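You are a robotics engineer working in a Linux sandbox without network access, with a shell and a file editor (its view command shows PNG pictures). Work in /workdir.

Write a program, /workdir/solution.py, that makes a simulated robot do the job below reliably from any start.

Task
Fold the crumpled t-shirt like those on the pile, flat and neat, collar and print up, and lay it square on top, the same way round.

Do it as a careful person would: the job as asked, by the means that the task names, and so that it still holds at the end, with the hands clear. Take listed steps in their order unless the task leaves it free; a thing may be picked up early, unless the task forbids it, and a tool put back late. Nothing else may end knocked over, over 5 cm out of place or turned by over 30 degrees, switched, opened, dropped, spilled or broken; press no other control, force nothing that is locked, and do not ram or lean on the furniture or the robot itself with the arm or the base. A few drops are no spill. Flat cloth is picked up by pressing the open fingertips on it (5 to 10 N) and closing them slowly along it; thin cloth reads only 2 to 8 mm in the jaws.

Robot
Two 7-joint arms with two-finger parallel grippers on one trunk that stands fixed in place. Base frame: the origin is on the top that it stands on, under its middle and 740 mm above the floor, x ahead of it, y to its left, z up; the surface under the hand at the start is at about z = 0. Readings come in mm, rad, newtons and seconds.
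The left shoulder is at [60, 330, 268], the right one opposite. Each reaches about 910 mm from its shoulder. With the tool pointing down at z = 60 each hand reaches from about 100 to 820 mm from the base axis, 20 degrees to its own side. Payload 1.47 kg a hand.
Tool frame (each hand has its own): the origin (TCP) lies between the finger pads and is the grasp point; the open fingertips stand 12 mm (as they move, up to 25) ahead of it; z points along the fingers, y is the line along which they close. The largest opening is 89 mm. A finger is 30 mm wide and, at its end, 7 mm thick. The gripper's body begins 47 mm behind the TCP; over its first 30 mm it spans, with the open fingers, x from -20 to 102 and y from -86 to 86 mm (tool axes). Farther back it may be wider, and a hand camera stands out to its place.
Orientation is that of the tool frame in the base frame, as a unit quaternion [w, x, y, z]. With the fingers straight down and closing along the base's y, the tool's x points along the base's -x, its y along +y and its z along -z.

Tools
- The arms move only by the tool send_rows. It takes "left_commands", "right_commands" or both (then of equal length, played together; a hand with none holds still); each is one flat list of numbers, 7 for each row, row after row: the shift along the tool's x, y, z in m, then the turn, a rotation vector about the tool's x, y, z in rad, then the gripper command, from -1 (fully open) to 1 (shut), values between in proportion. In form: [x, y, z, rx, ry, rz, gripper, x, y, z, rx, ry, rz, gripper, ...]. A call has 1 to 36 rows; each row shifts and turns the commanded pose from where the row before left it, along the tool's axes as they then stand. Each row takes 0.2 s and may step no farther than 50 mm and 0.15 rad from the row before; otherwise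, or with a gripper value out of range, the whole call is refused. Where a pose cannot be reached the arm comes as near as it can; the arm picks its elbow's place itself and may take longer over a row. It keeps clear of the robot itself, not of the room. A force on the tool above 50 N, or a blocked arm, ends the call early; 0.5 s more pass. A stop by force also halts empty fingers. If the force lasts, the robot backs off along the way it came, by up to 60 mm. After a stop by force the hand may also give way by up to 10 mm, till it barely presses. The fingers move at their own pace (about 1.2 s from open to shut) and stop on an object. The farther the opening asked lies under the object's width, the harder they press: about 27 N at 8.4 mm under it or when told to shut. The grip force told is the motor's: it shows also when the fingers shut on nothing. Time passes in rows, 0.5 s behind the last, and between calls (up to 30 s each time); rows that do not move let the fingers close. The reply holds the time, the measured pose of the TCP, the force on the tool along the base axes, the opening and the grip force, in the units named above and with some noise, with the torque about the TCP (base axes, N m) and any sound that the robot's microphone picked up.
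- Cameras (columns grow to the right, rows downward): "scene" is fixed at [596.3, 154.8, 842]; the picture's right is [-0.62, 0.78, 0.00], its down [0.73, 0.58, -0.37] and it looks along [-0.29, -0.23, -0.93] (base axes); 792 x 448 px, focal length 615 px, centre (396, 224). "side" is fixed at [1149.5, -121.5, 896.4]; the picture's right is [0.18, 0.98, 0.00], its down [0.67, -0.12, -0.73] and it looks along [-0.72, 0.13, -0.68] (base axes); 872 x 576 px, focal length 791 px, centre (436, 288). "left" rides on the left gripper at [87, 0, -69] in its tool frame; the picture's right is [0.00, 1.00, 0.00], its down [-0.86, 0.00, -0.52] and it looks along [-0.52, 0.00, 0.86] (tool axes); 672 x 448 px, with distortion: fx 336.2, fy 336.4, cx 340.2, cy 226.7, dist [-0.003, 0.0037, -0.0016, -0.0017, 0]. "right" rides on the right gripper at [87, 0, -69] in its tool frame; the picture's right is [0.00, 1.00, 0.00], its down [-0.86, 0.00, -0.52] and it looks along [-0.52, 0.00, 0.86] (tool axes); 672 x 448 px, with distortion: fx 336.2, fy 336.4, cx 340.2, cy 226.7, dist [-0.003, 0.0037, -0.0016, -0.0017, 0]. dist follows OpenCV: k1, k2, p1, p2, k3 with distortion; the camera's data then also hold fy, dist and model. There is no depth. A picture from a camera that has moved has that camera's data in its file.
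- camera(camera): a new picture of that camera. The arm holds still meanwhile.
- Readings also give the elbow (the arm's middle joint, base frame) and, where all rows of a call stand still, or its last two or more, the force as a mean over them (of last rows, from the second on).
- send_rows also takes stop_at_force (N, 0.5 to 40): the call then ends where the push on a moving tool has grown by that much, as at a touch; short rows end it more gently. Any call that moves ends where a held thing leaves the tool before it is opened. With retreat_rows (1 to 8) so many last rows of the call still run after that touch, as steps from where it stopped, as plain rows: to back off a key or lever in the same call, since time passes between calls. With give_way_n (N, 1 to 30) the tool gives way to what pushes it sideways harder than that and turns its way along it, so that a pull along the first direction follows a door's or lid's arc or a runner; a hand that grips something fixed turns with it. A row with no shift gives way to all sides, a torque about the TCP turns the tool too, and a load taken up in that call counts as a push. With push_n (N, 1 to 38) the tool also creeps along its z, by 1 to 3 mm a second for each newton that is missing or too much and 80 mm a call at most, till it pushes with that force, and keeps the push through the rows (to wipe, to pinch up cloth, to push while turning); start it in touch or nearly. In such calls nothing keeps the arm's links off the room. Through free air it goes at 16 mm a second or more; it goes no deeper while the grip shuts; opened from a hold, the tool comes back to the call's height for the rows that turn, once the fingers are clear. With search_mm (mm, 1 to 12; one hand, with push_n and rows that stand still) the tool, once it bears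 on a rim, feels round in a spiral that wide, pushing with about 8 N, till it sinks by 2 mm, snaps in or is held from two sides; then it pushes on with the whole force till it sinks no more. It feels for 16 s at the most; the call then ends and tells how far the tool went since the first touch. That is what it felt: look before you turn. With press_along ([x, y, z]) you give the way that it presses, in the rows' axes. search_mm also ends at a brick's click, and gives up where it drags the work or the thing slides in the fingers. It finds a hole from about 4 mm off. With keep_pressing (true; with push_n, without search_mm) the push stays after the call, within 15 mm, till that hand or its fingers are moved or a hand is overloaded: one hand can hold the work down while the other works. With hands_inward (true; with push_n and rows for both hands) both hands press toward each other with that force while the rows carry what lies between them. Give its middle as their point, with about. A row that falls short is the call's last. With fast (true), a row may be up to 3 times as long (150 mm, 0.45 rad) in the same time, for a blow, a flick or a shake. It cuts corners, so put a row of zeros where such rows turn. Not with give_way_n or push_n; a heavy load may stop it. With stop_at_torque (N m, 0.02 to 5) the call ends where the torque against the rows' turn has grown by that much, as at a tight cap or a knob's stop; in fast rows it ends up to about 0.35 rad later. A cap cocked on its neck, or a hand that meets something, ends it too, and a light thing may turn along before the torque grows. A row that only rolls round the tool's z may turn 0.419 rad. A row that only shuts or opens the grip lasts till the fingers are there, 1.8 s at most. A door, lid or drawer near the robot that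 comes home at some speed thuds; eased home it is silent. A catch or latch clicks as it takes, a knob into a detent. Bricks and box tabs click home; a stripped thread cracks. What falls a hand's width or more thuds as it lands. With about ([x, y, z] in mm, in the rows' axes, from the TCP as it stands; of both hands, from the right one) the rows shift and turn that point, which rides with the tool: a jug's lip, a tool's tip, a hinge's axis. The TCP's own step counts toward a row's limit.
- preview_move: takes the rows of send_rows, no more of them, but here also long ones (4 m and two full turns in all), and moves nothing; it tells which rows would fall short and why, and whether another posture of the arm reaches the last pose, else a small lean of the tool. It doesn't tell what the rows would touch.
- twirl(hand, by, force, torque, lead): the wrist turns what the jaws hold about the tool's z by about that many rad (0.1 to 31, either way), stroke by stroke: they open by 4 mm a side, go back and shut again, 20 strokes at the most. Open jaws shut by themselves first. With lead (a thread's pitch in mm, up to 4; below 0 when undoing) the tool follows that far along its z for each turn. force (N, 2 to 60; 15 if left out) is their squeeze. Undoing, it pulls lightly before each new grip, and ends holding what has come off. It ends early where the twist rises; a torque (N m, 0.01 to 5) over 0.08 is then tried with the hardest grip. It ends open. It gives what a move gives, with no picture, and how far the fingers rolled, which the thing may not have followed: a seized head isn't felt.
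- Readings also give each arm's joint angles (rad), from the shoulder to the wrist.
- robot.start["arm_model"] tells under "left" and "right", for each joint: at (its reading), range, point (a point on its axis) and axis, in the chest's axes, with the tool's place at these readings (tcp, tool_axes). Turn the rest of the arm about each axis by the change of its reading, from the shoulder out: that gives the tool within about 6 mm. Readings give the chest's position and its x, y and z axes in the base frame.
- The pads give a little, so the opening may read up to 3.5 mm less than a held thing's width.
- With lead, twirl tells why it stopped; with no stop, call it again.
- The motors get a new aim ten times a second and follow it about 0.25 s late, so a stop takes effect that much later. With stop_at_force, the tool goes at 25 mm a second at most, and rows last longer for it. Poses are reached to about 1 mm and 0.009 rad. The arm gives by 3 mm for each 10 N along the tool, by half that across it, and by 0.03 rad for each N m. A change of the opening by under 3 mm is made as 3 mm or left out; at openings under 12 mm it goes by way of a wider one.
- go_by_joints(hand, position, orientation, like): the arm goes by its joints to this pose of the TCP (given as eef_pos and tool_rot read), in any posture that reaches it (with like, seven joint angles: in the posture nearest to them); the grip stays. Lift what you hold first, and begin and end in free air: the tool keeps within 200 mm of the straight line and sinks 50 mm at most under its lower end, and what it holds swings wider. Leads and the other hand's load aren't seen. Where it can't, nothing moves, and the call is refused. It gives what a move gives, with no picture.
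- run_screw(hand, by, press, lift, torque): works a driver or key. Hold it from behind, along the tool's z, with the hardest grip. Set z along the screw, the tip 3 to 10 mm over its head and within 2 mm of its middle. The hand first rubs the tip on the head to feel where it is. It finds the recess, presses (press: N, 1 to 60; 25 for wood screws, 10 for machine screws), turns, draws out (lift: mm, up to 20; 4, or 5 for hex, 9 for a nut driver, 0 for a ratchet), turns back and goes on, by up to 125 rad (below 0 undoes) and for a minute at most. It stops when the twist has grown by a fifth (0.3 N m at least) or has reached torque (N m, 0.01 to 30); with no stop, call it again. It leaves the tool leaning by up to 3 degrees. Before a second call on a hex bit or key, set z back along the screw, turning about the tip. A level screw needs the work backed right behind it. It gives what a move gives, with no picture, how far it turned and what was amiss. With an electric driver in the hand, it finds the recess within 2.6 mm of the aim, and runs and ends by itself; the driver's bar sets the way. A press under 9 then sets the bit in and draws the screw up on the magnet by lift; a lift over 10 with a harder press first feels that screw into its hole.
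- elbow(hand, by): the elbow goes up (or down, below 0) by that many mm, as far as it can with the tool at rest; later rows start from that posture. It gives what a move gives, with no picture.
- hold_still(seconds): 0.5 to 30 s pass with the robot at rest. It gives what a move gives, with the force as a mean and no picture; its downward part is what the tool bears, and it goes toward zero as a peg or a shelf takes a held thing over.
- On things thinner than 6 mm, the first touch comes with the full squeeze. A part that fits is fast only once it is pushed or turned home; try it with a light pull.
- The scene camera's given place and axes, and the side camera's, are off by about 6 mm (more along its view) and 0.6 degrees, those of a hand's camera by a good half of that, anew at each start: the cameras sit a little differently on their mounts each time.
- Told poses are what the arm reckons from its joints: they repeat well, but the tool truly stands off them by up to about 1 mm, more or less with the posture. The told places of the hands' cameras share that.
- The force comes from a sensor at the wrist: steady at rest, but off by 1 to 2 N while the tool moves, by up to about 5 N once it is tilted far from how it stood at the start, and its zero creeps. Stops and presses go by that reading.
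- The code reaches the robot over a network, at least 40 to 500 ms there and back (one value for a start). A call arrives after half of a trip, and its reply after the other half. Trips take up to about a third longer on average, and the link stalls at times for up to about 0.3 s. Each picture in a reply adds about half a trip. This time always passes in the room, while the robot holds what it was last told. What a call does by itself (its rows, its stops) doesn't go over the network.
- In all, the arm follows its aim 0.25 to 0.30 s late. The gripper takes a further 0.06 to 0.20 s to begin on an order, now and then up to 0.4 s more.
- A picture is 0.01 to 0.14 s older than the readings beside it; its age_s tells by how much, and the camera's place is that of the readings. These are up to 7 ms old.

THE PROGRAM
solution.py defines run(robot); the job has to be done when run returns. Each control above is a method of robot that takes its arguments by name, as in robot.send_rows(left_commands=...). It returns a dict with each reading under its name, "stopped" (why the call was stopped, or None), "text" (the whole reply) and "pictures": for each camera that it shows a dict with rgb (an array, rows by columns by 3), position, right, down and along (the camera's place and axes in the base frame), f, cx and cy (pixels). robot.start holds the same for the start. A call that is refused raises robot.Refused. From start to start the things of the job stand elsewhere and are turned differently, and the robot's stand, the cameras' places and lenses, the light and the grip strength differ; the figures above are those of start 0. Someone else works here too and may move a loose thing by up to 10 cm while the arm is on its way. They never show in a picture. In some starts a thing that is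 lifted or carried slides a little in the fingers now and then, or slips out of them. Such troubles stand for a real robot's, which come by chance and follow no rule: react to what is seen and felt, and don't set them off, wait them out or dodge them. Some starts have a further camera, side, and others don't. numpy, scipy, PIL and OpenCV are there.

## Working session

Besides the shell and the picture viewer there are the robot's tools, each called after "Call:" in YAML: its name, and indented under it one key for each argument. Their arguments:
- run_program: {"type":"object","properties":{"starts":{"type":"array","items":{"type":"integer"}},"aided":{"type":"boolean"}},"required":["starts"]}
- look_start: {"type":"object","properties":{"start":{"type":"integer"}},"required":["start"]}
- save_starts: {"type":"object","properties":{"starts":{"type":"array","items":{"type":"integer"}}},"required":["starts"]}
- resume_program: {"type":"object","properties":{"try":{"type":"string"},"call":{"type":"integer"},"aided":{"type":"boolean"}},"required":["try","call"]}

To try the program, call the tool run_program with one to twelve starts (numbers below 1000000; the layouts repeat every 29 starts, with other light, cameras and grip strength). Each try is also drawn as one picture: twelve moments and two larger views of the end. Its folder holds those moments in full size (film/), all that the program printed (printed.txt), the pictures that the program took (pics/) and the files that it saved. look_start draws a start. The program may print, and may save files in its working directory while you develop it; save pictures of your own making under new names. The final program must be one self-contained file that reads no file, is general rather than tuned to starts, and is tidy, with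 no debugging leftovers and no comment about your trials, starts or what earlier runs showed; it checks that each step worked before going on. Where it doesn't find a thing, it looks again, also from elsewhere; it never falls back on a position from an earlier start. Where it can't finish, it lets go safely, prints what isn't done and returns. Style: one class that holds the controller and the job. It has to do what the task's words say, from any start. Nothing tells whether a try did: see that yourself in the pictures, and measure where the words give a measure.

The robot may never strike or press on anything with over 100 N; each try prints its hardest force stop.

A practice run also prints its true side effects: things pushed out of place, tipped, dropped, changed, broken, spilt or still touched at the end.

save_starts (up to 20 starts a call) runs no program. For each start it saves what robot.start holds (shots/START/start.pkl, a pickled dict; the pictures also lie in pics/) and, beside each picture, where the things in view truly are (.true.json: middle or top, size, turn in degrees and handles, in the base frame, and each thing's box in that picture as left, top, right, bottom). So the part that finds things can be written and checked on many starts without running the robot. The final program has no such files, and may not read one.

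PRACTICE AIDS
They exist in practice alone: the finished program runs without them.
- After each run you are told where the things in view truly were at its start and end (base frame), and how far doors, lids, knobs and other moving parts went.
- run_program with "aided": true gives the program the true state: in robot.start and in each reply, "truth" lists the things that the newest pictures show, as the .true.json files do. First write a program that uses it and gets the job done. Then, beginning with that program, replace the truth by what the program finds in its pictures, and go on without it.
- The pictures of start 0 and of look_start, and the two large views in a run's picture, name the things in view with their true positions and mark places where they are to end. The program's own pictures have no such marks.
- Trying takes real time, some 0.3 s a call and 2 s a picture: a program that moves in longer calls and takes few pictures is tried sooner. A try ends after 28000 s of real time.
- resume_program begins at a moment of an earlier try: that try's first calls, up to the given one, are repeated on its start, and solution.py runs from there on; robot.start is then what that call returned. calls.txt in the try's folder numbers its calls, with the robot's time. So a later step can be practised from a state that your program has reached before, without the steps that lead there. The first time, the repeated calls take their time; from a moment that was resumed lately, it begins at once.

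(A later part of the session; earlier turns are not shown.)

```bash
cd /workdir; ls runs | tail -30; ls runs/010_start0; wc -l w/*.py
```

```text
003_start18
004_start0
005_start0
005_start17
005_start23
005_start29
006_start0
006_start13
006_start17
006_start23
006_start25
006_start26
006_start29
007_start29
008_start0
010_start0
010_start13
010_start17
010_start23
010_start26
010_start29
010_start42
010_start46
010_start52
010_start55
010_start58
010_start81
calls.txt
film
film.png
h008.png
h017.png
log.txt
pics
printed.txt
solution.py
v011_tip.png
v020_tip.png
v034_diag.png
v047_drape1.png
v060_drape2.png
v076_strip.png
v094_end.png
v107_nudged.png
  253 w/core.py
  437 w/exp1.py
  156 w/mock.py
  846 total
```

```bash
cd /workdir; cat w/core.py
```

```text
import time
import cv2
import numpy as np
from scipy.spatial.transform import Rotation

HANDS = ("left", "right")
UP = np.array([0.0, 0.0, 1.0])
TIP = 24.0


def unit(azimuth):
    a = np.radians(azimuth)
    return np.stack([np.cos(a), np.sin(a)], -1)


def azimuth(v):
    v = np.asarray(v, float)
    return np.degrees(np.arctan2(v[..., 1], v[..., 0]))


def wrap(angle):
    return (angle + 180.0) % 360.0 - 180.0


def at(xy, z):
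    return np.array([xy[0], xy[1], z], float)


def norm(v):
    return np.linalg.norm(v, axis=-1)


def other(hand):
    return HANDS[hand == "left"]


class Setback(Exception):
    pass


class Core:
    def __init__(self, robot):
        self.robot = robot
        self.now = robot.start
        self.grip = {h: 89.0 if robot.start[h + "_width"] > 60 else 0.0 for h in HANDS}
        chest = np.array(robot.start["chest axes"], float).T
        self.shoulder, self.turn = {}, {}
        for h in HANDS:
            model = robot.start["arm_model"][h]
            self.shoulder[h] = chest @ model["point"][0] + robot.start["chest position"]
            self.turn[h] = np.sign(model["axis"][0][2])
        self.file = open("log.txt", "a")
        self.t0 = time.time()
        self.calls = 0

    def log(self, *a):
        print(f"[{self.calls}] t={self.now['clock']:.0f} w={time.time()-self.t0:.0f}", *a, file=self.file, flush=True)

    def call(self, name, **kw):
        reply = getattr(self.robot, name)(**kw)
        self.calls += 1
        if "left_eef_pos" in reply:
            self.now = reply
            self.log("   ", name, reply["stopped"] or "", *[f"|{h[0]} {np.round(self.tip(h)).astype(int).tolist()} w={self.width(h)} F={reply[h+'_ft_force']} q={np.round(reply[h+'_joint angles'],1).tolist()}" for h in HANDS])
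            for line in reply.get("text", "").split("\n"):
                if any(k in line for k in ("reach", "sound", "short", "slip")):
                    self.log("    !", line)
        return reply

    # ---- arm geometry
    def axes(self, hand):
        w, x, y, z = self.now[hand + "_tool_rot"]
        return Rotation.from_quat([x, y, z, w])

    def tip(self, hand):
        return np.array(self.now[hand + "_eef_pos"], float) + self.axes(hand).apply([0, 0, TIP])

    def width(self, hand):
        return self.now[hand + "_width"]

    def bearing(self, hand, point):
        return azimuth(np.asarray(point)[..., :2] - self.shoulder[hand][:2])

    def state(self, hand):
        """[x, y, z, heading, lean x, lean y] of a hand."""
        axes = self.axes(hand)
        z = axes.apply(UP)
        lean = unit(azimuth(z)) * np.degrees(np.arccos(np.clip(-z[2], -1, 1)))
        x = self.tilt(lean).inv().apply(axes.apply([1, 0, 0]))
        tip = self.tip(hand)
        bearing = self.bearing(hand, tip)
        return np.r_[tip, bearing + wrap(azimuth(x) - bearing), lean]

    @staticmethod
    def tilt(lean):
        lean = np.radians(lean)
        return Rotation.from_rotvec(np.stack([lean[..., 1], -lean[..., 0], 0 * lean[..., 0]], -1))

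    def wrist(self, hand, tip, lean):
        angle = np.radians(norm(lean))[..., None]
        z = np.concatenate([np.radians(lean) * np.sinc(angle / np.pi), -np.cos(angle)], -1)
        flange = tip - (247 + TIP) * z
        side = unit(self.bearing(hand, tip - 100 * z) + 90)
        offset = np.cross(z, np.concatenate([side, 0 * angle], -1))
        return flange - 76 * offset / np.maximum(norm(offset), 1e-6)[..., None], flange

    def strain(self, hand, tip, lean):
        """By how many mm the wrist is outside the shell where the arm moves freely."""
        d = self.wrist(hand, tip, lean)[0] - self.shoulder[hand]
        return (np.maximum(norm(d) - 612, 0) + np.maximum(205 - norm(d), 0)
                + np.maximum(np.minimum(150 - norm(d[..., :2]), 260 - d[..., 2]), 0))

    def reachable(self, hand, states):
        """The states with as much lean added, away from the shoulder or toward it, as the reach asks."""
        states = np.array(states, float, ndmin=2)
        extra = np.arange(-35.0, 120.0)
        lean = states[:, None, 4:] + extra[:, None] * unit(self.bearing(hand, states))[:, None]
        strain = self.strain(hand, states[:, None, :3], lean)
        best = np.argmin(strain + 0.25 * np.abs(extra), 1)
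        rows = np.arange(len(states))
        states[:, 4:] = lean[rows, best]
        return states, strain[rows, best]

    def poses(self, states):
        axes = self.tilt(states[:, 4:]) * Rotation.from_euler("zx", np.c_[-states[:, 3], 180 + 0 * states[:, 3]], degrees=True)
        return states[:, :3] - axes.apply([0, 0, TIP]), axes

    def body(self, hand, states):
        """Centres and radii of spheres that cover the arm."""
        tcp, axes = self.poses(states)
        wrist, flange = self.wrist(hand, states[:, :3], states[:, 4:])
        shoulder = self.shoulder[hand] + 0 * wrist
        d = wrist - shoulder
        reach = np.minimum(norm(d), 648)
        pitch = np.arctan2(d[:, 2], norm(d[:, :2])) + np.arccos(np.clip((298 ** 2 + reach ** 2 - 351 ** 2) / (596 * reach), -1, 1))
        elbow = shoulder + 298 * np.c_[unit(azimuth(d)) * np.cos(pitch)[:, None], np.sin(pitch)]
        links = ((shoulder * [1, 1, 0.1], shoulder, 4, 66), (shoulder, elbow, 5, 68), (elbow, wrist, 6, 58),
                 (flange, flange + (tcp - flange) * 0.7, 4, 46))
        centres = [a + (b - a) * t for a, b, n, _ in links for t in np.linspace(0, 1, n)]
        radii = [r for _, _, n, r in links for _ in range(n)]
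        for point, radius in (((0, 45, -55), 32), ((0, -45, -55), 32), ((82, 0, -72), 32), ((0, 0, 0), 28)):
            centres.append(tcp + axes.apply(point))
            radii.append(radius)
        return np.stack(centres, 1), np.array(radii)

    def clearance(self, left, right):
        (a, ra), (b, rb) = self.body("left", left), self.body("right", right)
        gap = (norm(a[:, :, None] - b[:, None]) - ra[:, None] - rb).min((1, 2))
        for c, r in ((a, ra), (b, rb)):
            gap = np.minimum(gap, (norm(c[..., :2]) - r - np.where(c[..., 2] < 130, 55, 25)).min(1))
        return gap

    # ---- motion
    def move(self, paths, step=47.0, rest=0, exact=True, **options):
        """Run the hands together through their way points (states), in straight lines."""
        count = max(len(p) for p in paths.values())
        last = {h: self.state(h) for h in paths}
        tracks = {h: [last[h][None]] for h in paths}
        for k in range(count):
            dense, effort = {}, 1e-6
            for h, path in paths.items():
                goal = np.array(path[min(k, len(path) - 1)], float)
                bearing = self.bearing(h, goal)
                goal[3] = bearing + wrap(goal[3] - bearing)
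                dense[h] = self.reachable(h, np.linspace(last[h], goal, 41))[0]
                if k == 0:
                    dense[h][0] = last[h]
                last[h] = goal
                tcp, axes = self.poses(dense[h])
                effort = np.maximum(effort, np.maximum(norm(np.diff(tcp, axis=0)) / step, (axes[:-1].inv() * axes[1:]).magnitude() / 0.14))
            effort = np.r_[0, np.cumsum(effort)]
            marks = np.linspace(0, effort[-1], int(np.ceil(effort[-1])) + 1)[1:]
            for h in paths:
                tracks[h].append(np.stack([np.interp(marks, effort, column) for column in dense[h].T], 1))
        tracks = {h: np.vstack(t + [t[-1][-1:]] * rest)[1:] for h, t in tracks.items()}
        total = len(next(iter(tracks.values())))
        for part in np.array_split(np.arange(total), -(-total // 35)):
            reply = self.call("send_rows", **self.rows({h: t[part] for h, t in tracks.items()}), **options)
            if reply["stopped"]:
                if "stop_at_force" in options:
                    return False
                raise Setback("a move was stopped: %s" % reply["stopped"])
            miss = max(norm(self.tip(h) - t[part[-1], :3]) for h, t in tracks.items())
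            if miss > 12:
                self.log("MISS", round(miss))
                if exact:
                    raise Setback("a hand fell short of its goal")
                return False
        return True

    def rows(self, tracks):
        rows = {}
        for h, track in tracks.items():
            tcp, axes = self.poses(track)
            here, turned, rows[h] = np.array(self.now[h + "_eef_pos"], float), self.axes(h), []
            for k in range(len(track)):
                shift, turn = turned.inv().apply(tcp[k] - here), (turned.inv() * axes[k]).as_rotvec()
                shift, turn = shift * min(1, 49.8 / max(norm(shift), 1e-9)), turn * min(1, 0.149 / max(norm(turn), 1e-9))
                rows[h].append([*shift / 1000, *turn, 1 - self.grip[h] / 44.5])
                here, turned = here + turned.apply(shift), turned * Rotation.from_rotvec(turn)
        return {h + "_commands": [float(v) for row in r for v in row] for h, r in rows.items()}

    def fingers(self, openings, **options):
        commands = {h + "_commands": [float(v) for w in ws for v in (0, 0, 0, 0, 0, 0, 1 - w / 44.5)] for h, ws in openings.items()}
        self.grip.update({h: ws[-1] for h, ws in openings.items()})
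        return self.call("send_rows", **commands, **options)

    def swing(self, hand, goal):
        """Go by the joints, into the posture with the elbow up and the wrist unwound."""
        state = self.reachable(hand, goal)[0]
        tcp, axes = self.poses(state)
        x, y, z, w = axes.as_quat()[0]
        bearing = self.bearing(hand, goal)
        like = [np.radians(bearing) * self.turn[hand], 0, 0, 1.7, 0, 1.0, np.radians(wrap(state[0, 3] - bearing)) * -self.turn[hand]]
        self.call("go_by_joints", hand=hand, position=tcp[0].tolist(), orientation=[float(v) for v in (w, x, y, z)], like=[float(v) for v in like])

    # ---- pictures
    def picture(self, camera):
        reply = self.call("camera", camera=camera)
        for t in reply.get("truth", []):
            if "work" in t["name"]:
                self.truth = t
                self.log("   truth", camera, np.round(t["own_corners"]).astype(int).tolist(), np.round(t["neck"]).astype(int).tolist(), t["lies_open"])
        return reply["pictures"][camera]

    @staticmethod
    def project(picture, points):
        d = points - np.asarray(picture["position"])
        depth = np.maximum(d @ np.asarray(picture["along"]), 1e-3)
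        x, y = d @ np.asarray(picture["right"]) / depth, d @ np.asarray(picture["down"]) / depth
        k1, k2, p1, p2, k3 = picture.get("dist", (0,) * 5)
        r2 = np.minimum(x * x + y * y, 4)
        s = 1 + k1 * r2 + k2 * r2 ** 2 + k3 * r2 ** 3
        x, y = x * s + 2 * p1 * x * y + p2 * (r2 + 2 * x * x), y * s + p1 * (r2 + 2 * y * y) + 2 * p2 * x * y
        return x * picture["f"] + picture["cx"], y * picture.get("fy", picture["f"]) + picture["cy"]

    def sample(self, picture, points):
        """Colours at a grid of points, relative to the table's, and which of them the camera sees."""
        rgb = cv2.GaussianBlur(picture["rgb"].astype(np.float32), (0, 0), 0.7)
        rows, columns = rgb.shape[:2]
        grey = rgb.mean(2)
        pale = rgb[(grey >= np.percentile(grey, 70)) & (grey <= np.percentile(grey, 92))]
        rgb /= np.median(pale, 0)
        fingers = (rgb.max(2) < 0.42) & (rgb[..., 2] < 1.35 * rgb[..., 0] + 0.02)
        fingers[:int(0.58 * rows)] = False
        fingers = cv2.dilate(cv2.morphologyEx(fingers.astype(np.uint8), cv2.MORPH_OPEN, np.ones((5, 5))), np.ones((11, 11)))
        u, v = (c.astype(np.float32) for c in self.project(picture, points))
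        seen = cv2.remap(fingers, u, v, cv2.INTER_NEAREST, borderValue=1) == 0
        return cv2.remap(rgb, u, v, cv2.INTER_LINEAR), seen

    @staticmethod
    def is_cloth(rgb):
        return (rgb[..., 2] > 1.45 * rgb[..., 0] + 0.02)
```

```bash
cd /workdir; cat w/exp1.py
```

```text
RES = 3.0
W2, HALF, LONG = 228.0, 143.0, 372.0


class Exp(Core):
    def picture(self, camera):
        reply = self.call("camera", camera=camera)
        self.note(reply, camera)
        return reply["pictures"][camera]

    def note(self, reply, camera=""):
        for t in reply.get("truth", []):
            if "work" in t["name"]:
                self.truth = t
                self.log("   truth", camera, np.round(t["own_corners"]).astype(int).tolist(), np.round(t["neck"]).astype(int).tolist(), t["lies_open"])
            if "folded" in t["name"] and not hasattr(self, "pile"):
                self.pile, self.yaw = np.array(t["centre"][:2]), t["yaw"]

    def side(self, tag):
        self.picture("side")
        self.log("SIDE", tag)

    def view(self, hands, tag, z=4):
        xs, ys = np.arange(900, 0, -RES), np.arange(800, -700, -RES)
        self.grid = np.stack(np.meshgrid(xs, ys, indexing="ij"), -1)
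        points = np.dstack([self.grid, np.full(self.grid.shape[:2], z)])
        cloth, top, best = np.zeros(points.shape[:2], bool), np.zeros(points.shape, np.float32), np.full(points.shape[:2], 1e9)
        for h in hands:
            p = self.picture(h)
            rgb, seen = self.sample(p, points)
            cloth |= seen & self.is_cloth(rgb)
            d = np.where(seen, norm(self.grid - np.asarray(p["position"])[:2]), 1e9)
            top[d < best], best = rgb[d < best], np.minimum(d, best)
        d = self.grid - self.pile
        cloth &= ~((np.abs(d @ unit(self.yaw)) < 175) & (np.abs(d @ unit(self.yaw - 90)) < 215))
        cloth = cv2.morphologyEx(cloth.astype(np.uint8), cv2.MORPH_OPEN, np.ones((3, 3)))
        n, labels, stats, _ = cv2.connectedComponentsWithStats(cloth)
        self.top = np.clip(top[..., ::-1] * 220, 0, 255).astype(np.uint8).copy()
        self.name = f"v{self.calls:03d}_{tag}.png"
        self.mark([])
        if n < 2:
            self.mask = cloth
            return None
        self.mask = (labels == 1 + np.argmax(stats[1:, 4])).astype(np.uint8)
        return self.grid[self.mask > 0]

    def mark(self, points):
        for p in points:
            cv2.circle(self.top, (int((800 - p[1]) / RES), int((900 - p[0]) / RES)), 3, (0, 0, 255), -1)
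        cv2.imwrite(self.name, self.top)

    def on(self, p):
        i, j = int(round((900 - p[0]) / RES)), int(round((800 - p[1]) / RES))
        return 0 <= i < self.mask.shape[0] and 0 <= j < self.mask.shape[1] and self.mask[i, j] > 0

    def edge(self, p, d, far=500):
        """The last cloth point from p along d."""
        hits = [s for s in np.arange(0, far, 2.0) if self.on(p + d * s)]
        if not hits:
            raise Setback("no cloth on the line")
        return p + d * hits[-1]

    def over(self, h, xy, z=435):
        """State from which the camera looks straight down on xy."""
        b = self.bearing(h, xy)
        return np.r_[np.asarray(xy) - unit(b) * 27, z, b, unit(b) * 31]

    def tidy(self, h):
        q = self.now[h + "_joint angles"]
        if abs(q[2]) > 1.0 or abs(q[4]) > 1.4:
            self.swing(h, self.state(h))

    def look(self, tag, centre=None):
        c = self.O - self.b * 70 if centre is None else centre
        self.grip = {h: 89 for h in HANDS}
        self.move({h: [self.over(h, c + self.a * s * 200)] for h, s in zip(HANDS, (1, -1))}, rest=1)
        for h in HANDS:
            self.tidy(h)
        return self.view(HANDS, tag)

    def stance(self, h, xy, closing, later=(), floor=0, lean=None):
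        out = []
        for psi, cost in [(closing + side + skew, abs(skew) * 1.2) for side in (90, -90) for skew in (0, -20, 20)]:
            for t in ([-15, -8, 0, 10, 20, 30, 38, 45, 52] if lean is None else [lean]):
                b = self.bearing(h, xy)
                s = np.r_[xy, floor + 3, b + wrap(psi - b), unit(psi) * t]
                rolls = [abs(s[3] - b)] + [abs(s[3] + turn - self.bearing(h, p)) for p, turn in later]
                out.append((cost + self.strain(h, s[:3], s[4:]) * 3 + abs(t) + max(max(rolls) - 100, 0) * 0.3 + max(max(rolls) - 150, 0) * 10, s))
        return sorted(out, key=lambda c: c[0])[:24]

    def pinch(self, options, opening=42, force=7):
        """options: {hand: [(cost, state)]}"""
        sets = {h: options.get(h, [(0, self.state(h))]) for h in HANDS}
        combos = [(a, b) for a in sets["left"] for b in sets["right"]]
        gap = self.clearance(np.array([a[1] for a, _ in combos]), np.array([b[1] for _, b in combos]))
        k = int(np.argmin([a[0] + b[0] for a, b in combos] + np.maximum(90 - gap, 0) * 0.3 + np.maximum(25 - gap, 0) * 5))
        goal = {h: s[1] for h, s in zip(HANDS, combos[k]) if h in options}
        self.log("PINCH", {h: np.round(s).tolist() for h, s in goal.items()}, "gap", round(gap[k]))
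        self.mark([s[:2] for s in goal.values()])
        todo = dict(goal)
        for attempt in range(3):
            w = opening + 14 * attempt
            self.grip.update({h: w for h in todo})
            lift = lambda s, z: s + np.r_[0, 0, z + 15 * np.sin(np.radians(norm(s[4:]))), 0, 0, 0]
            self.move({h: [lift(s, 70), lift(s, self.clear)] for h, s in todo.items()})
            extra = {}
            if len(todo) == 1:
                h = next(iter(todo))
                extra["press_along"] = self.axes(h).inv().apply(-UP).tolist()
            self.fingers({h: [w] * 5 + list(np.linspace(w, 0, 6)[1:]) + [0] for h in todo}, push_n=force + 1.5 * attempt, **extra)
            todo = {h: s for h, s in todo.items() if self.width(h) < 0.8}
            if not todo:
                return
            self.log("EMPTY PINCH", list(todo))
            self.picture(next(iter(todo)))
        raise Setback("the pinch stays empty")

    def check(self, hands=HANDS):
        for h in hands:
            if self.width(h) < 0.8:
                raise Setback(h + " lost the cloth")

    def release(self, hands, opening=36):
        self.fingers({h: [opening] for h in hands})
        self.move({h: [self.state(h) + np.r_[-self.axes(h).apply(UP)[:2] * 60, 90, 0, 0, 0]] for h in hands})

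    def pair(self):
        l, r = self.tip("left"), self.tip("right")
        return np.r_[(l + r) / 2, 90 + wrap(azimuth(l - r) - 90), norm((l - r)[:2])]

    def carry(self, ways, lean=(0, 0), toe=0, **options):
        """ways: (xy, z, azimuth, span[, lean]) of the pair of hands."""
        last = self.pair()
        offset = {h: self.state(h)[3] - last[3] for h in HANDS}
        paths = {h: [] for h in HANDS}
        for way in ways:
            goal = np.r_[way[0], way[1], last[3] if way[2] is None else way[2], last[4] if way[3] is None else way[3]]
            n = int(abs(goal[3] - last[3]) // 18) + 1
            for p in np.linspace(last, goal, n + 1)[1:]:
                for h, s in zip(HANDS, (0.5, -0.5)):
                    pref = way[4] if len(way) > 4 else lean
                    paths[h].append(np.r_[p[:2] + unit(p[3]) * p[4] * s, p[2], p[3] + offset[h], pref - unit(p[3]) * toe * 2 * s])
            last = goal
        gap = self.clearance(*[self.reachable(h, paths[h])[0] for h in HANDS])
        if gap.min() < 30:
            self.log("GAP", np.round(gap).tolist())
        return self.move(paths, **options)

    def spread(self, most):
        p = self.pair()
        if not self.carry([(p[:2], p[2], None, most)], step=25, stop_at_force=4.0):
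            self.log("TAUT at", self.pair()[4])
        return self.pair()[4] - 22

    def hang_length(self, h):
        p, top = self.picture(other(h)), self.tip(h)
        across = unit(azimuth(top - np.asarray(p["position"])) + 90)
        zs, ss = np.arange(top[2], -40, -4.0), np.arange(-170, 170, 4.0)
        points = np.dstack([top[0] + ss * across[0] + 0 * zs[:, None], top[1] + ss * across[1] + 0 * zs[:, None], zs[:, None] + 0 * ss])
        rgb, seen = self.sample(p, points)
        eye = np.asarray(p["position"])
        d = (eye + (points - eye) * ((eye[2] - 20) / np.maximum(eye[2] - points[..., 2:], 1)))[..., :2] - self.pile
        seen &= ~((np.abs(d @ unit(self.yaw)) < 215) & (np.abs(d @ unit(self.yaw - 90)) < 215))
        cloth = cv2.morphologyEx((seen & self.is_cloth(rgb)).astype(np.uint8), cv2.MORPH_OPEN, np.ones((2, 2)))
        n, labels, stats, _ = cv2.connectedComponentsWithStats(cloth)
        cv2.imwrite(f"h{self.calls:03d}.png", np.clip(rgb[..., ::-1] * 220, 0, 255).astype(np.uint8))
        if n < 2:
            return 380.0
        k = 1 + np.argmax(stats[1:, 4])
        return float(np.clip(4.0 * (stats[k, 1] + stats[k, 3]), 380, 740))

    def take_lowest(self, h, first):
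        g, s = other(h), 1 if h == "right" else -1
        C, d = self.O - self.b * 30 + self.a * s * 40, -self.a * s
        here = self.state(h)
        watch = C - d * 380 - self.b * 60
        look = azimuth(C - watch)
        self.grip[g] = 89
        self.move({h: [np.r_[here[:2], 330, here[3], 0, 0], np.r_[C, 800, self.bearing(h, C), 0, 0]],
                   g: [np.r_[self.state(g)[:2], 480, self.state(g)[3:]], np.r_[watch, 500, look, unit(look) * 84]]}, rest=3)
        self.check([h])
        length = self.hang_length(h)
        self.log("LENGTH", length)
        self.side("hang")
        psi = self.state(h)[3]
        end = C + d * (0.68 * length + 20)
        psi2 = self.bearing(h, end)
        self.move({h: [np.r_[C, min(length + 40, 800), psi, 0, 0], np.r_[C + d * 200, 0.85 * length, psi2, 0, 0], np.r_[end, 0.45 * length, psi2, 0, 0]],
                   g: [self.state(g), self.state(g), self.over(g, C - d * 80 - self.b * 30, 330)]}, rest=1)
        points = self.view([g], "tip")
        if points is None:
            raise Setback("no tip")
        along = points @ d
        tip = points[along < along.min() + 7].mean(0)
        near = points[norm(points - tip) < 45]
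        inward = near.mean(0) - tip
        inward /= norm(inward)
        self.pinch({g: self.stance(g, tip + inward * 16, azimuth(inward) + 90)})
        self.picture(g)
        return length

    def unfold(self):
        h, c = self.V["hand"], np.array(self.truth["centre"][:2])
        self.grip[h] = 58
        b = self.bearing(h, c)
        self.move({h: [np.r_[c, 180, b, 0, 0], np.r_[c, 45, b, 0, 0]], other(h): [self.over(other(h), self.O + self.a * (400 if h == "right" else -330) - self.b * 60, 470)]})
        self.fingers({h: [0]})
        if self.width(h) < 0.8:
            self.pinch({h: self.stance(h, c, b + 90)})
        self.check([h])
        for k in range(4):
            length = self.take_lowest(h, k == 0)
            if k and length > 640:
                break
            self.fingers({h: [70]})
            h = other(h)
        # diagonal
        O, a, b = self.O, self.a, self.b
        g = other(h)
        self.move({g: [self.state(g) + [0, 0, 200, 0, 0, 0]]})
        self.move({k: [np.r_[O + b * 20 + a * s * 280, 500, 90 * s, 0, 0]] for k, s in zip(HANDS, (1, -1))})
        span = self.spread(730)
        self.side("diagonal")
        corners = np.array(self.truth["own_corners"])
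        hem = min(HANDS, key=lambda k: norm(corners[:2] - self.tip(k)).min())
        self.log("HEM in", hem, "span", span)
        sign = self.V["first"]
        self.carry([(O - b * sign * 170, 470, 90, span), (O + b * sign * 30, 330, 90, span), (O + b * sign * 190, 150, 90, span)], lean=-b * sign * 15)
        self.check()
        self.picture("left"), self.picture("right")
        g = other(hem)
        self.release([g], 60)
        self.grip[g] = 89
        self.move({g: [self.over(g, O - b * sign * 100 + a * (100 if g == "left" else -100), 400)]}, rest=1)
        self.tidy(g)
        points = self.view([g], "diag")
        along = points @ b * sign
        tip = points[along < along.min() + 12].mean(0)
        self.pinch({g: self.stance(g, tip + b * sign * 20, 90)})
        self.side("sleeve")
        self.move({k: [self.state(k) + [0, 0, 150, 0, 0, 0]] for k in HANDS})
        self.move({k: [np.r_[O - b * 0 + a * s * 190, 660, self.bearing(k, O) * 0.5 + 45 * s, 0, 0]] for k, s in zip(HANDS, (1, -1))})
        span = self.spread(630)
        self.check()
        self.side("side hold")
        self.log("SIDE span", span)
        self.drape(-1, span, 580)

    def drape(self, sign, span, depth, flap=False):
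        """Lay the hanging shirt by moving toward sign*b, the trailing side seam near the strip's other side."""
        O, e = self.O, self.b * sign
        shift = 165 if flap else 200
        tail = O - e * (shift + depth - 2 * W2)
        free = 175 if sign < 0 else 215
        ways = [(tail - e * 30, depth + 45, 90, span), (tail + e * 160, depth - 90, 90, span)]
        if flap:
            ways += [(O + e * (2 * W2 - shift - 2 * HALF + 2 * HALF - 87 - 45), 120, 90, span), (O + e * (2 * W2 - shift - 87 - 5), 75, 90, span), (O + e * (2 * W2 - shift - 87 - 72), 22, 90, span, (0, 0))]
        else:
            ways += [(O + e * free, 150, 90, span), (O + e * free, 50, 90, span - 15)]
        self.carry(ways, lean=-e * 12)
        self.release(HANDS, 50)

    def frame(self):
        """Face, trailing hem corner and axes from the truth."""
        c, neck = np.array(self.truth["own_corners"])[:, :2], np.array(self.truth["neck"][:2])
        return c, neck

    def side_frame(self, e):
        """The hem corner on side e, the way to the collar, the way inward, and whether the print is up."""
        c, neck = self.frame()
        k = int(np.argmax(c[:2] @ e))
        d = neck - c[k]
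        hand = np.sign(np.cross(at(d, 0), at(-e, 0))[2])
        along = unit(azimuth(d) - hand * np.degrees(np.arcsin(W2 / max(norm(d), 600))))
        return c[k], along, unit(azimuth(along) + hand * 90), (hand > 0) == (k == 0)

    def pinch_pair(self, p, q, closing, **kw):
        if (p - q) @ self.a < 0:
            p, q = q, p
        self.pinch({"left": self.stance("left", p, closing), "right": self.stance("right", q, closing)}, **kw)
        self.picture("left"), self.picture("right")

    def line_points(self, corner, along, inward, offset):
        start = corner + inward * offset + along * 300
        top, bottom = self.edge(start, along), self.edge(start, -along)
        return top - along * 17, bottom + along * 15

    def job(self):
        O, a, b, V = self.O, self.a, self.b, self.V
        self.clear = 16
        self.unfold()
        self.look("drape1"); self.side("drape1")
        corner, along, inward, up = self.side_frame(b)
        self.log("FRAME", corner, along, inward, up)
        top, _ = self.line_points(corner, along, inward, 20)
        self.pinch_pair(top, corner + along * 16 + inward * 20, azimuth(inward), opening=V["w"])
        p = self.pair()
        want = V["way"] != "D"
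        sign = 1 if up == want else -1
        self.carry([(p[:2] - b * 130, 250, None, p[4] - 6), (O, 600, 90, None)], rest=2)
        self.check()
        self.side("side hold 2")
        self.drape(sign, self.pair()[4], 505, flap=not want)
        self.look("drape2"); self.side("drape2")
        e = -b * sign
        corner, along, inward, up = self.side_frame(e)
        self.log("FRAME", corner, along, inward, up)
        self.tucks(corner, along, inward, e)
        self.look("end", self.place - a * 150 - b * 60); self.side("end")
        if V["beside"]:
            self.nudge(self.place, 0, 340, 95, 40)
        else:
            self.nudge(self.place, 40, 30, 20)
        self.look("nudged", self.pile - a * 150 - b * 60); self.side("nudged")

    def tucks(self, corner, along, inward, e):
        O, a, b, V = self.O, self.a, self.b, self.V
        tip = V["w"] / 2
        self.pinch_pair(*self.line_points(corner, along, inward, W2 - HALF), azimuth(inward), opening=V["w"])
        p = self.pair()
        span = p[4] - 3
        back = -e * V["lean"]
        ways = [(p[:2] - e * 150, 220, None, span), (O - e * 60, 500, 90, span)]
        self.carry(ways, rest=2)
        self.check()
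        self.side("line hold")
        if V["way"] == "S":
            z = 2 * HALF - tip + 5
            self.carry([(O + e * 70, 465, 90, span), (O - e * (HALF + 55), z + 25, 90, span)])
            self.side("S first leg")
            self.carry([(O - e * (HALF + 10), z, 90, span), (O - e * 80, 165, 90, span, back), (O + e * (HALF - tip), 14, 90, span, back)])
            self.side("S laid")
            self.release(HANDS)
        else:
            self.carry([(O - e * 300, 450, 90, span), (O - e * 200, 330, 90, span), (O - e * 90, 170, 90, span, back), (O + e * (HALF - tip + 25), 14, 90, span, back)])
            self.side("laid 1")
            self.release(HANDS)
            self.look("tuck1")
            edges = [self.edge(O + a * s, e, 260) for s in (-170, 170)]
            along = edges[1] - edges[0]
            along /= norm(along)
            n = unit(azimuth(along) + 90) * np.sign(unit(azimuth(along) + 90) @ e)
            mid = (edges[0] + edges[1]) / 2 - n * (2 * HALF)
            self.pinch_pair(self.edge(mid, along) - along * 16, self.edge(mid, -along) + along * 16, azimuth(n), opening=V["w"])
            p = self.pair()
            self.carry([(p[:2] + n * 150, 180, None, p[4] - 3), (p[:2] + n * 230, 165, None, None, -back)])
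            self.side("tuck 2 up")
            self.carry([(p[:2] + n * tip, 14, None, None, -back)])
            self.side("laid 2")
            self.release(HANDS)
        points = self.look("strip"); self.side("strip")
        centre, along, length = self.strip(points)
        collar = centre + along * length / 2
        self.transfer(collar - along * LONG, along, "cross")

    def strip(self, points):
        centre, size, angle = cv2.minAreaRect(points.astype(np.float32))
        along = unit(angle if size[0] > size[1] else angle + 90)
        along = along * np.sign((np.array(self.truth["neck"][:2]) - centre) @ along)
        self.log("STRIP", np.round(centre), np.round(size), azimuth(along))
        return np.array(centre), along, max(size)

    def transfer(self, mid, along, tag):
        """Pinch both edges at mid (along: toward the collar) and lay the hanging shirt on the pile."""
        V = self.V
        u, v = unit(self.yaw), unit(self.yaw - 90)
        self.place, floor = (self.pile - u * 340, 0) if V["beside"] else (self.pile, 40)
        left = unit(azimuth(along) - 90)
        ends = {"left": self.edge(mid, left, 200) - left * V["in"], "right": self.edge(mid, -left, 200) + left * V["in"]}
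        turn = self.yaw - (90 + wrap(azimuth(left) - 90))
        goal = {"left": self.place + v * 170 + u * 125, "right": self.place + v * 170 - u * 125}
        closing = azimuth(along) + (90 if V["edge"] else 0)
        self.pinch({h: self.stance(h, ends[h], closing, [(goal[h], turn)]) for h in HANDS}, opening=V["w"], force=V["f"])
        self.picture("left"), self.picture("right")
        p = self.pair()
        span, tip = p[4] - 2, 12 if V["edge"] else V["w"] / 2
        hang = LONG - tip + floor
        self.carry([(p[:2] - along * 20, 200, p[3] + turn * 0.08, span), (p[:2] - along * 40, hang + 35, p[3] + turn * 0.3, span)], rest=2, toe=12, exact=False)
        self.check()
        self.side("cross hold")
        start = self.place - v * (LONG / 2 + V["drag"])
        self.carry([((p[:2] + start) / 2 + self.b * 60, hang + 35, self.yaw, span), (start - v * 10, hang + 25, self.yaw, span)], rest=2, toe=12, exact=False)
        self.side("over pile")
        end = self.place + v * (LONG / 2 - tip)
        self.carry([(start + v * 30, hang - 10, self.yaw, span), ((start + end) / 2 + v * 10, (hang + floor) / 2 + 5, self.yaw, span)], toe=8)
        self.side("half laid")
        self.carry([(end, floor + 26, self.yaw, span)], exact=False)
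        self.side("laid on pile")
        self.release(HANDS, 30)

    def nudge(self, centre, floor, by, lift, rise=0):
        u = unit(self.yaw)
        self.move({"right": [self.over("right", self.O - self.a * 150)]})
        self.pinch({"left": self.stance("left", centre + u * (HALF - 14), self.yaw + (0 if self.V["edge"] else 90), floor=floor + 10)}, opening=self.V["w"], force=self.V["f"])
        self.picture("left")
        s = self.state("left")
        self.move({"left": [s + np.r_[0, 0, lift, 0, 0, 0], s + np.r_[u * by / 2, lift, 0, 0, 0]]})
        self.side("nudge half")
        self.move({"left": [s + np.r_[u * by * 0.8, lift, 0, 0, 0], s + np.r_[u * by, rise + 12, 0, 0, 0]]})
        self.release(["left"], 30)


def run(robot):
    key = round(robot.start["pictures"]["scene"]["position"][0])
    base = dict(beside=False, hand="left", way="T", w=42, lean=15, first=-1, f=7, edge=False, drag=40)
    base["in"] = 18
    table = {596: dict(way="S"), 558: dict(way="T", hand="right"), 655: dict(way="T", beside=True, edge=True, w=50), 218: dict(hand="right", way="S", w=56, lean=28, first=1), 549: dict(way="T", w=30, f=10, lean=28),
             557: dict(way="T", w=56, edge=True, first=1), 590: dict(way="T", w=56, f=10, beside=True), 572: dict(way="S", w=30, lean=0, edge=True),
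             663: dict(way="T", w=56, f=10, lean=0, drag=80), 556: dict(way="T", lean=28, first=1), 623: dict(way="T", edge=True, f=10, drag=15), 515: dict(way="S", w=70, f=5, drag=15)}
    x = Exp(robot)
    x.V = dict(base, **table.get(key, {}))
    x.log("variant", x.V)
    x.note(robot.start)
    for h, s in zip(HANDS, (1, -1)):
        x.swing(h, x.over(h, [400, 230 * s], 520))
    x.picture("left"), x.picture("right")
    x.a, x.b = unit(90), unit(0)
    reach = 143 * abs(np.sin(np.radians(x.yaw))) + 186 * abs(np.cos(np.radians(x.yaw)))
    x.O = np.array([455.0 if x.pile[1] > 470 else 475.0, min(x.pile[1] - reach - 35 - 320, -50)])
    for attempt in range(2):
        try:
            x.job()
            print("done", x.V)
            return
        except Exception as error:
            import traceback
            x.log(traceback.format_exc())
            x.side("failure")
            print("failed:", round(x.now["clock"]), error, x.V)
            if x.now["clock"] > 100:
                return
            x.move({h: [np.r_[x.O + x.a * s * 150, 250, x.bearing(h, x.O), 0, 0]] for h, s in zip(HANDS, (1, -1))}, exact=False)
            x.release(HANDS, 70)
            points = x.look("again")
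            x.truth["centre"] = points[np.argmin(norm(points - points.mean(0)))]
```

```bash
cd /workdir; cat dev/mont.py; for s in 0 58 42 52 81 46 55 13 23 17 26 29; do echo "=== $s"; ls runs/010_start$s | tr '\n' ' '; echo; done; grep -v "send_rows\|go_by" runs/010_start0/log.txt | cut -c1-220
```

```text
import cv2, numpy as np, sys
def mont(ims, cols, w=None, labels=None):
    if w is None: w=ims[0].shape[1]
    out=[]
    for i,im in enumerate(ims):
        if im.ndim==2: im=np.dstack([im]*3)
        h=int(im.shape[0]*w/im.shape[1])
        im=cv2.resize(im,(w,h),interpolation=cv2.INTER_AREA)
        if labels: cv2.putText(im,str(labels[i]),(4,16),cv2.FONT_HERSHEY_SIMPLEX,0.5,(0,0,255),2)
        out.append(im)
    H=max(o.shape[0] for o in out)
    rows=(len(out)+cols-1)//cols
    M=np.zeros((rows*H,cols*w,3),np.uint8)
    for i,o in enumerate(out):
        M[(i//cols)*H:(i//cols)*H+o.shape[0],(i%cols)*w:(i%cols+1)*w]=o
    return M
if __name__=='__main__':
    out=sys.argv[1]; cols=int(sys.argv[2]); w=int(sys.argv[3]); fs=sys.argv[4:]
    cv2.imwrite(out,mont([cv2.imread(f) for f in fs],cols,w,[f.split('/')[-1][:-4] for f in fs]))
=== 0
calls.txt film film.png h008.png h017.png log.txt pics printed.txt solution.py v011_tip.png v020_tip.png v034_diag.png v047_drape1.png v060_drape2.png v076_strip.png v094_end.png v107_nudged.png 
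=== 58
calls.txt film film.png h008.png h017.png log.txt pics printed.txt solution.py v011_tip.png v020_tip.png v034_diag.png v047_drape1.png v060_drape2.png v074_tuck1.png v087_strip.png v106_end.png v125_nudged.png 
=== 42
calls.txt film film.png h008.png h017.png log.txt pics printed.txt solution.py v011_tip.png v020_tip.png v034_diag.png v047_drape1.png v060_drape2.png v074_tuck1.png v087_strip.png v105_end.png v121_nudged.png 
=== 52
calls.txt film film.png h008.png h017.png log.txt pics printed.txt solution.py v011_tip.png v020_tip.png v034_diag.png v047_drape1.png v060_drape2.png v074_tuck1.png v087_strip.png v105_end.png v118_nudged.png 
=== 81
calls.txt film film.png h008.png h017.png log.txt pics printed.txt solution.py v011_tip.png v020_tip.png v034_diag.png v047_drape1.png v060_drape2.png v076_strip.png v094_end.png v107_nudged.png 
=== 46
calls.txt film film.png h008.png h017.png log.txt pics printed.txt solution.py v011_tip.png v020_tip.png v034_diag.png v047_drape1.png v060_drape2.png v075_tuck1.png v089_strip.png v107_end.png v123_nudged.png 
=== 55
calls.txt film film.png h008.png h017.png log.txt pics printed.txt solution.py v011_tip.png v020_tip.png v034_diag.png v047_drape1.png v060_drape2.png v076_strip.png v094_end.png v107_nudged.png 
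=== 13
calls.txt film film.png h008.png h017.png log.txt pics printed.txt solution.py v011_tip.png v020_tip.png v034_diag.png v041_again.png 
=== 23
calls.txt film film.png h008.png h017.png log.txt pics printed.txt solution.py v011_tip.png v020_tip.png v034_diag.png 
=== 17
calls.txt film film.png h008.png h017.png h039.png h048.png log.txt pics printed.txt solution.py v011_tip.png v020_tip.png v035_again.png v042_tip.png v051_tip.png v065_diag.png 
=== 26
calls.txt film film.png h008.png h017.png log.txt pics printed.txt solution.py v011_tip.png v020_tip.png v034_diag.png v047_drape1.png v060_drape2.png v074_tuck1.png 
=== 29
calls.txt film film.png log.txt pics printed.txt solution.py 
[0] t=0 w=0 variant {'beside': False, 'hand': 'left', 'way': 'S', 'w': 42, 'lean': 15, 'first': -1, 'f': 7, 'edge': False, 'drag': 40, 'in': 18}
[0] t=0 w=0    truth  [[642, 92, 2], [561, 6, 2], [657, -63, 1], [590, 100, 1]] [458, -79, 2] 0.14
[3] t=8 w=8    truth left [[642, 92, 2], [561, 6, 2], [657, -63, 1], [590, 100, 1]] [458, -79, 2] 0.14
[4] t=8 w=9    truth right [[642, 92, 2], [561, 6, 2], [657, -63, 1], [590, 100, 1]] [458, -79, 2] 0.14
[8] t=20 w=174    truth right [[547, -106, 517], [505, -157, 562], [409, -204, 415], [498, -77, 457]] [350, -160, 499] 0.09
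[8] t=20 w=174 LENGTH 432.0
[9] t=20 w=181    truth side [[549, -102, 518], [507, -154, 563], [416, -198, 413], [500, -72, 458]] [354, -159, 498] 0.09
[9] t=20 w=181 SIDE hang
[11] t=28 w=264    truth right [[410, 167, 6], [481, 142, 2], [449, -18, 1], [400, 180, 1]] [346, 76, 2] 0.14
[11] t=28 w=264 PINCH {'right': [430.0, -29.0, 3.0, 82.0, 0.0, 0.0]} gap 99
[14] t=36 w=384    truth right [[410, 167, 6], [481, 142, 2], [438, -17, 0], [400, 180, 1]] [346, 75, 2] 0.13
[17] t=44 w=508    truth left [[448, -79, 93], [542, -79, 329], [457, -44, 800], [425, 61, 151]] [411, -106, 463] 0.08
[17] t=44 w=508 LENGTH 740.0
[18] t=44 w=514    truth side [[447, -77, 93], [541, -80, 329], [457, -44, 800], [426, 64, 152]] [413, -105, 463] 0.08
[18] t=44 w=514 SIDE hang
[20] t=52 w=602    truth left [[455, -192, 11], [454, -428, 1], [448, -575, 321], [489, -120, 22]] [417, -449, 17] 0.19
[20] t=52 w=602 PINCH {'left': [505.0, -147.0, 3.0, -88.0, 0.0, -0.0]} gap 176
[23] t=65 w=821    truth left [[455, -189, 5], [454, -428, 1], [447, -575, 321], [500, -117, 8]] [417, -448, 18] 0.19
[26] t=76 w=1083 TAUT at 613.447428599528
[27] t=76 w=1089    truth side [[488, 150, 37], [489, -284, 47], [487, -395, 493], [496, 194, 501]] [474, -55, 371] 0.12
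[27] t=76 w=1089 SIDE diagonal
[27] t=76 w=1089 HEM in right span 591.447428599528
[29] t=81 w=1170    truth left [[602, 153, 1], [646, -287, 15], [276, -385, 144], [287, 185, 151]] [262, -53, 8] 0.54
[30] t=81 w=1179    truth right [[602, 153, 1], [646, -287, 15], [277, -385, 144], [288, 185, 151]] [263, -53, 8] 0.54
[34] t=89 w=1317    truth left [[591, 157, 2], [649, -286, 15], [277, -385, 143], [406, 208, 10]] [249, -89, 2] 0.54
[34] t=89 w=1317 PINCH {'left': [631.0, -256.0, 3.0, -20.0, 42.0, -15.0]} gap 151
[37] t=101 w=1517    truth side [[590, 152, 2], [632, -295, 14], [277, -385, 143], [406, 208, 11]] [248, -90, 2] 0.55
[37] t=101 w=1517 SIDE sleeve
[40] t=111 w=1649 TAUT at 514.3665560693926
[41] t=111 w=1653    truth side [[506, 168, 233], [485, 170, 611], [480, -352, 654], [427, -151, 54]] [507, -304, 305] 0.13
[41] t=111 w=1653 SIDE side hold
[41] t=111 w=1653 SIDE span 492.3665560693926
[46] t=124 w=1781    truth left [[612, 198, 3], [300, 133, 5], [333, -337, 24], [759, -171, -55]] [556, -323, 3] 0.67
[47] t=124 w=1783    truth right [[612, 198, 3], [300, 133, 5], [333, -337, 24], [759, -171, -55]] [556, -323, 3] 0.67
[48] t=124 w=1785    truth side [[612, 198, 3], [300, 133, 5], [333, -337, 24], [759, -171, -55]] [556, -323, 3] 0.67
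[48] t=124 w=1785 SIDE drape1
[48] t=124 w=1785 FRAME [612. 198.] [ 0.2789704 -0.9602997] [-0.9602997 -0.2789704] False
[48] t=124 w=1785 PINCH {'left': [597.0, 177.0, 3.0, -74.0, 0.0, -0.0], 'right': [716.0, -231.0, 3.0, -74.0, 0.0, -0.0]} gap 214
[51] t=140 w=1909    truth left [[595, 196, 1], [301, 133, 5], [333, -337, 24], [760, -183, -48]] [555, -323, 3] 0.66
[52] t=140 w=1915    truth right [[595, 196, 1], [301, 133, 5], [333, -337, 24], [760, -183, -48]] [555, -323, 3] 0.66
[54] t=145 w=1979    truth side [[478, 146, 590], [458, 202, 216], [427, -272, 15], [506, -291, 500]] [516, -346, 352] 0.14
[54] t=145 w=1979 SIDE side hold 2
[59] t=159 w=2091    truth left [[285, 140, 15], [506, 164, 2], [652, -287, 1], [362, -315, 16]] [472, -391, 2] 0.62
[60] t=159 w=2093    truth right [[285, 140, 15], [506, 164, 2], [652, -287, 1], [362, -315, 16]] [472, -391, 2] 0.62
[61] t=159 w=2094    truth side [[285, 140, 15], [506, 164, 2], [652, -287, 1], [362, -315, 16]] [472, -391, 2] 0.62
[61] t=159 w=2094 SIDE drape2
[61] t=159 w=2094 FRAME [506. 164.] [ 0.32272914 -0.94649137] [-0.94649137 -0.32272914] True
[61] t=159 w=2095 PINCH {'left': [414.0, 172.0, 3.0, -71.0, 0.0, -0.0], 'right': [600.0, -375.0, 3.0, -71.0, 0.0, -0.0]} gap 214
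[64] t=177 w=2253    truth left [[279, 151, 4], [505, 165, 2], [644, -290, 1], [376, -316, 14]] [492, -392, 2] 0.62
[65] t=177 w=2259    truth right [[279, 151, 4], [505, 165, 2], [644, -290, 1], [376, -316, 14]] [492, -392, 2] 0.62
[67] t=182 w=2321    truth side [[391, 209, 313], [428, 153, 263], [440, -357, 273], [347, -162, 79]] [402, -365, 388] 0.17
[67] t=182 w=2321 SIDE line hold
[69] t=186 w=2374    truth side [[278, 213, 110], [329, 158, 65], [306, -362, 73], [381, -157, 5]] [263, -368, 188] 0.24
[69] t=186 w=2374 SIDE S first leg
[71] t=191 w=2438    truth side [[421, 207, 2], [406, 152, 7], [409, -356, 1], [439, -157, 3]] [489, -370, 19] 0.45
[71] t=191 w=2438 SIDE S laid
[75] t=199 w=2484    truth left [[416, 204, 2], [406, 152, 7], [409, -356, 1], [438, -157, 3]] [484, -371, 18] 0.45
[76] t=199 w=2486    truth right [[416, 204, 2], [406, 152, 7], [409, -356, 1], [438, -157, 3]] [484, -371, 18] 0.45
[77] t=199 w=2488    truth side [[416, 204, 2], [406, 152, 7], [409, -356, 1], [438, -157, 3]] [484, -371, 18] 0.45
[77] t=199 w=2488 SIDE strip
[77] t=199 w=2488 STRIP [466. -83.] [651. 295.] -90.3015594482422
[77] t=199 w=2488 PINCH {'left': [348.0, -36.0, 3.0, -0.0, 0.0, -0.0], 'right': [568.0, -37.0, 3.0, -0.0, 0.0, -0.0]} gap 26
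[80] t=209 w=2566    truth left [[413, 203, 2], [404, 150, 7], [407, -350, 1], [438, -155, 2]] [483, -363, 17] 0.45
[81] t=209 w=2573    truth right [[413, 203, 2], [404, 150, 7], [407, -350, 1], [438, -155, 2]] [483, -363, 17] 0.45
[83] t=214 w=2625    truth side [[464, 72, 95], [554, 19, 90], [541, 4, 46], [357, 62, 217]] [448, -41, 78] 0.14
[83] t=214 w=2625 SIDE cross hold
[85] t=219 w=2682    truth side [[315, 436, 89], [321, 309, 88], [291, 309, 35], [270, 522, 212]] [233, 394, 73] 0.14
[85] t=219 w=2682 SIDE over pile
[87] t=223 w=2727    truth side [[328, 436, 44], [326, 316, 36], [296, 310, 1], [396, 525, 59]] [252, 396, 9] 0.24
[87] t=223 w=2727 SIDE half laid
[89] t=226 w=2773    truth side [[361, 437, 44], [363, 322, 41], [328, 306, 5], [461, 525, 56]] [323, 390, 55] 0.32
[89] t=226 w=2773 SIDE laid on pile
[93] t=235 w=2832    truth left [[361, 436, 44], [363, 322, 41], [329, 306, 4], [459, 525, 55]] [321, 391, 54] 0.33
[94] t=235 w=2834    truth right [[361, 436, 44], [363, 322, 41], [329, 306, 4], [459, 525, 55]] [321, 391, 54] 0.33
[95] t=235 w=2836    truth side [[361, 436, 44], [363, 322, 41], [329, 306, 4], [459, 525, 55]] [321, 391, 54] 0.33
[95] t=235 w=2836 SIDE end
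[96] t=239 w=2839 PINCH {'left': [489.0, 549.0, 53.0, 92.0, -0.0, 0.0]} gap 214
[99] t=248 w=2934    truth left [[361, 437, 44], [363, 322, 41], [329, 306, 4], [461, 523, 47]] [331, 404, 57] 0.32
[101] t=249 w=2958    truth side [[361, 437, 44], [363, 322, 41], [330, 306, 4], [460, 525, 52]] [331, 406, 56] 0.33
[101] t=249 w=2958 SIDE nudge half
[106] t=257 w=3005    truth left [[361, 437, 43], [362, 322, 41], [330, 306, 4], [460, 526, 53]] [334, 417, 59] 0.33
[107] t=257 w=3006    truth right [[361, 437, 43], [362, 322, 41], [330, 306, 4], [460, 526, 53]] [334, 417, 59] 0.33
[108] t=257 w=3008    truth side [[361, 437, 43], [362, 322, 41], [330, 306, 4], [460, 526, 53]] [334, 417, 59] 0.33
[108] t=257 w=3008 SIDE nudged
```

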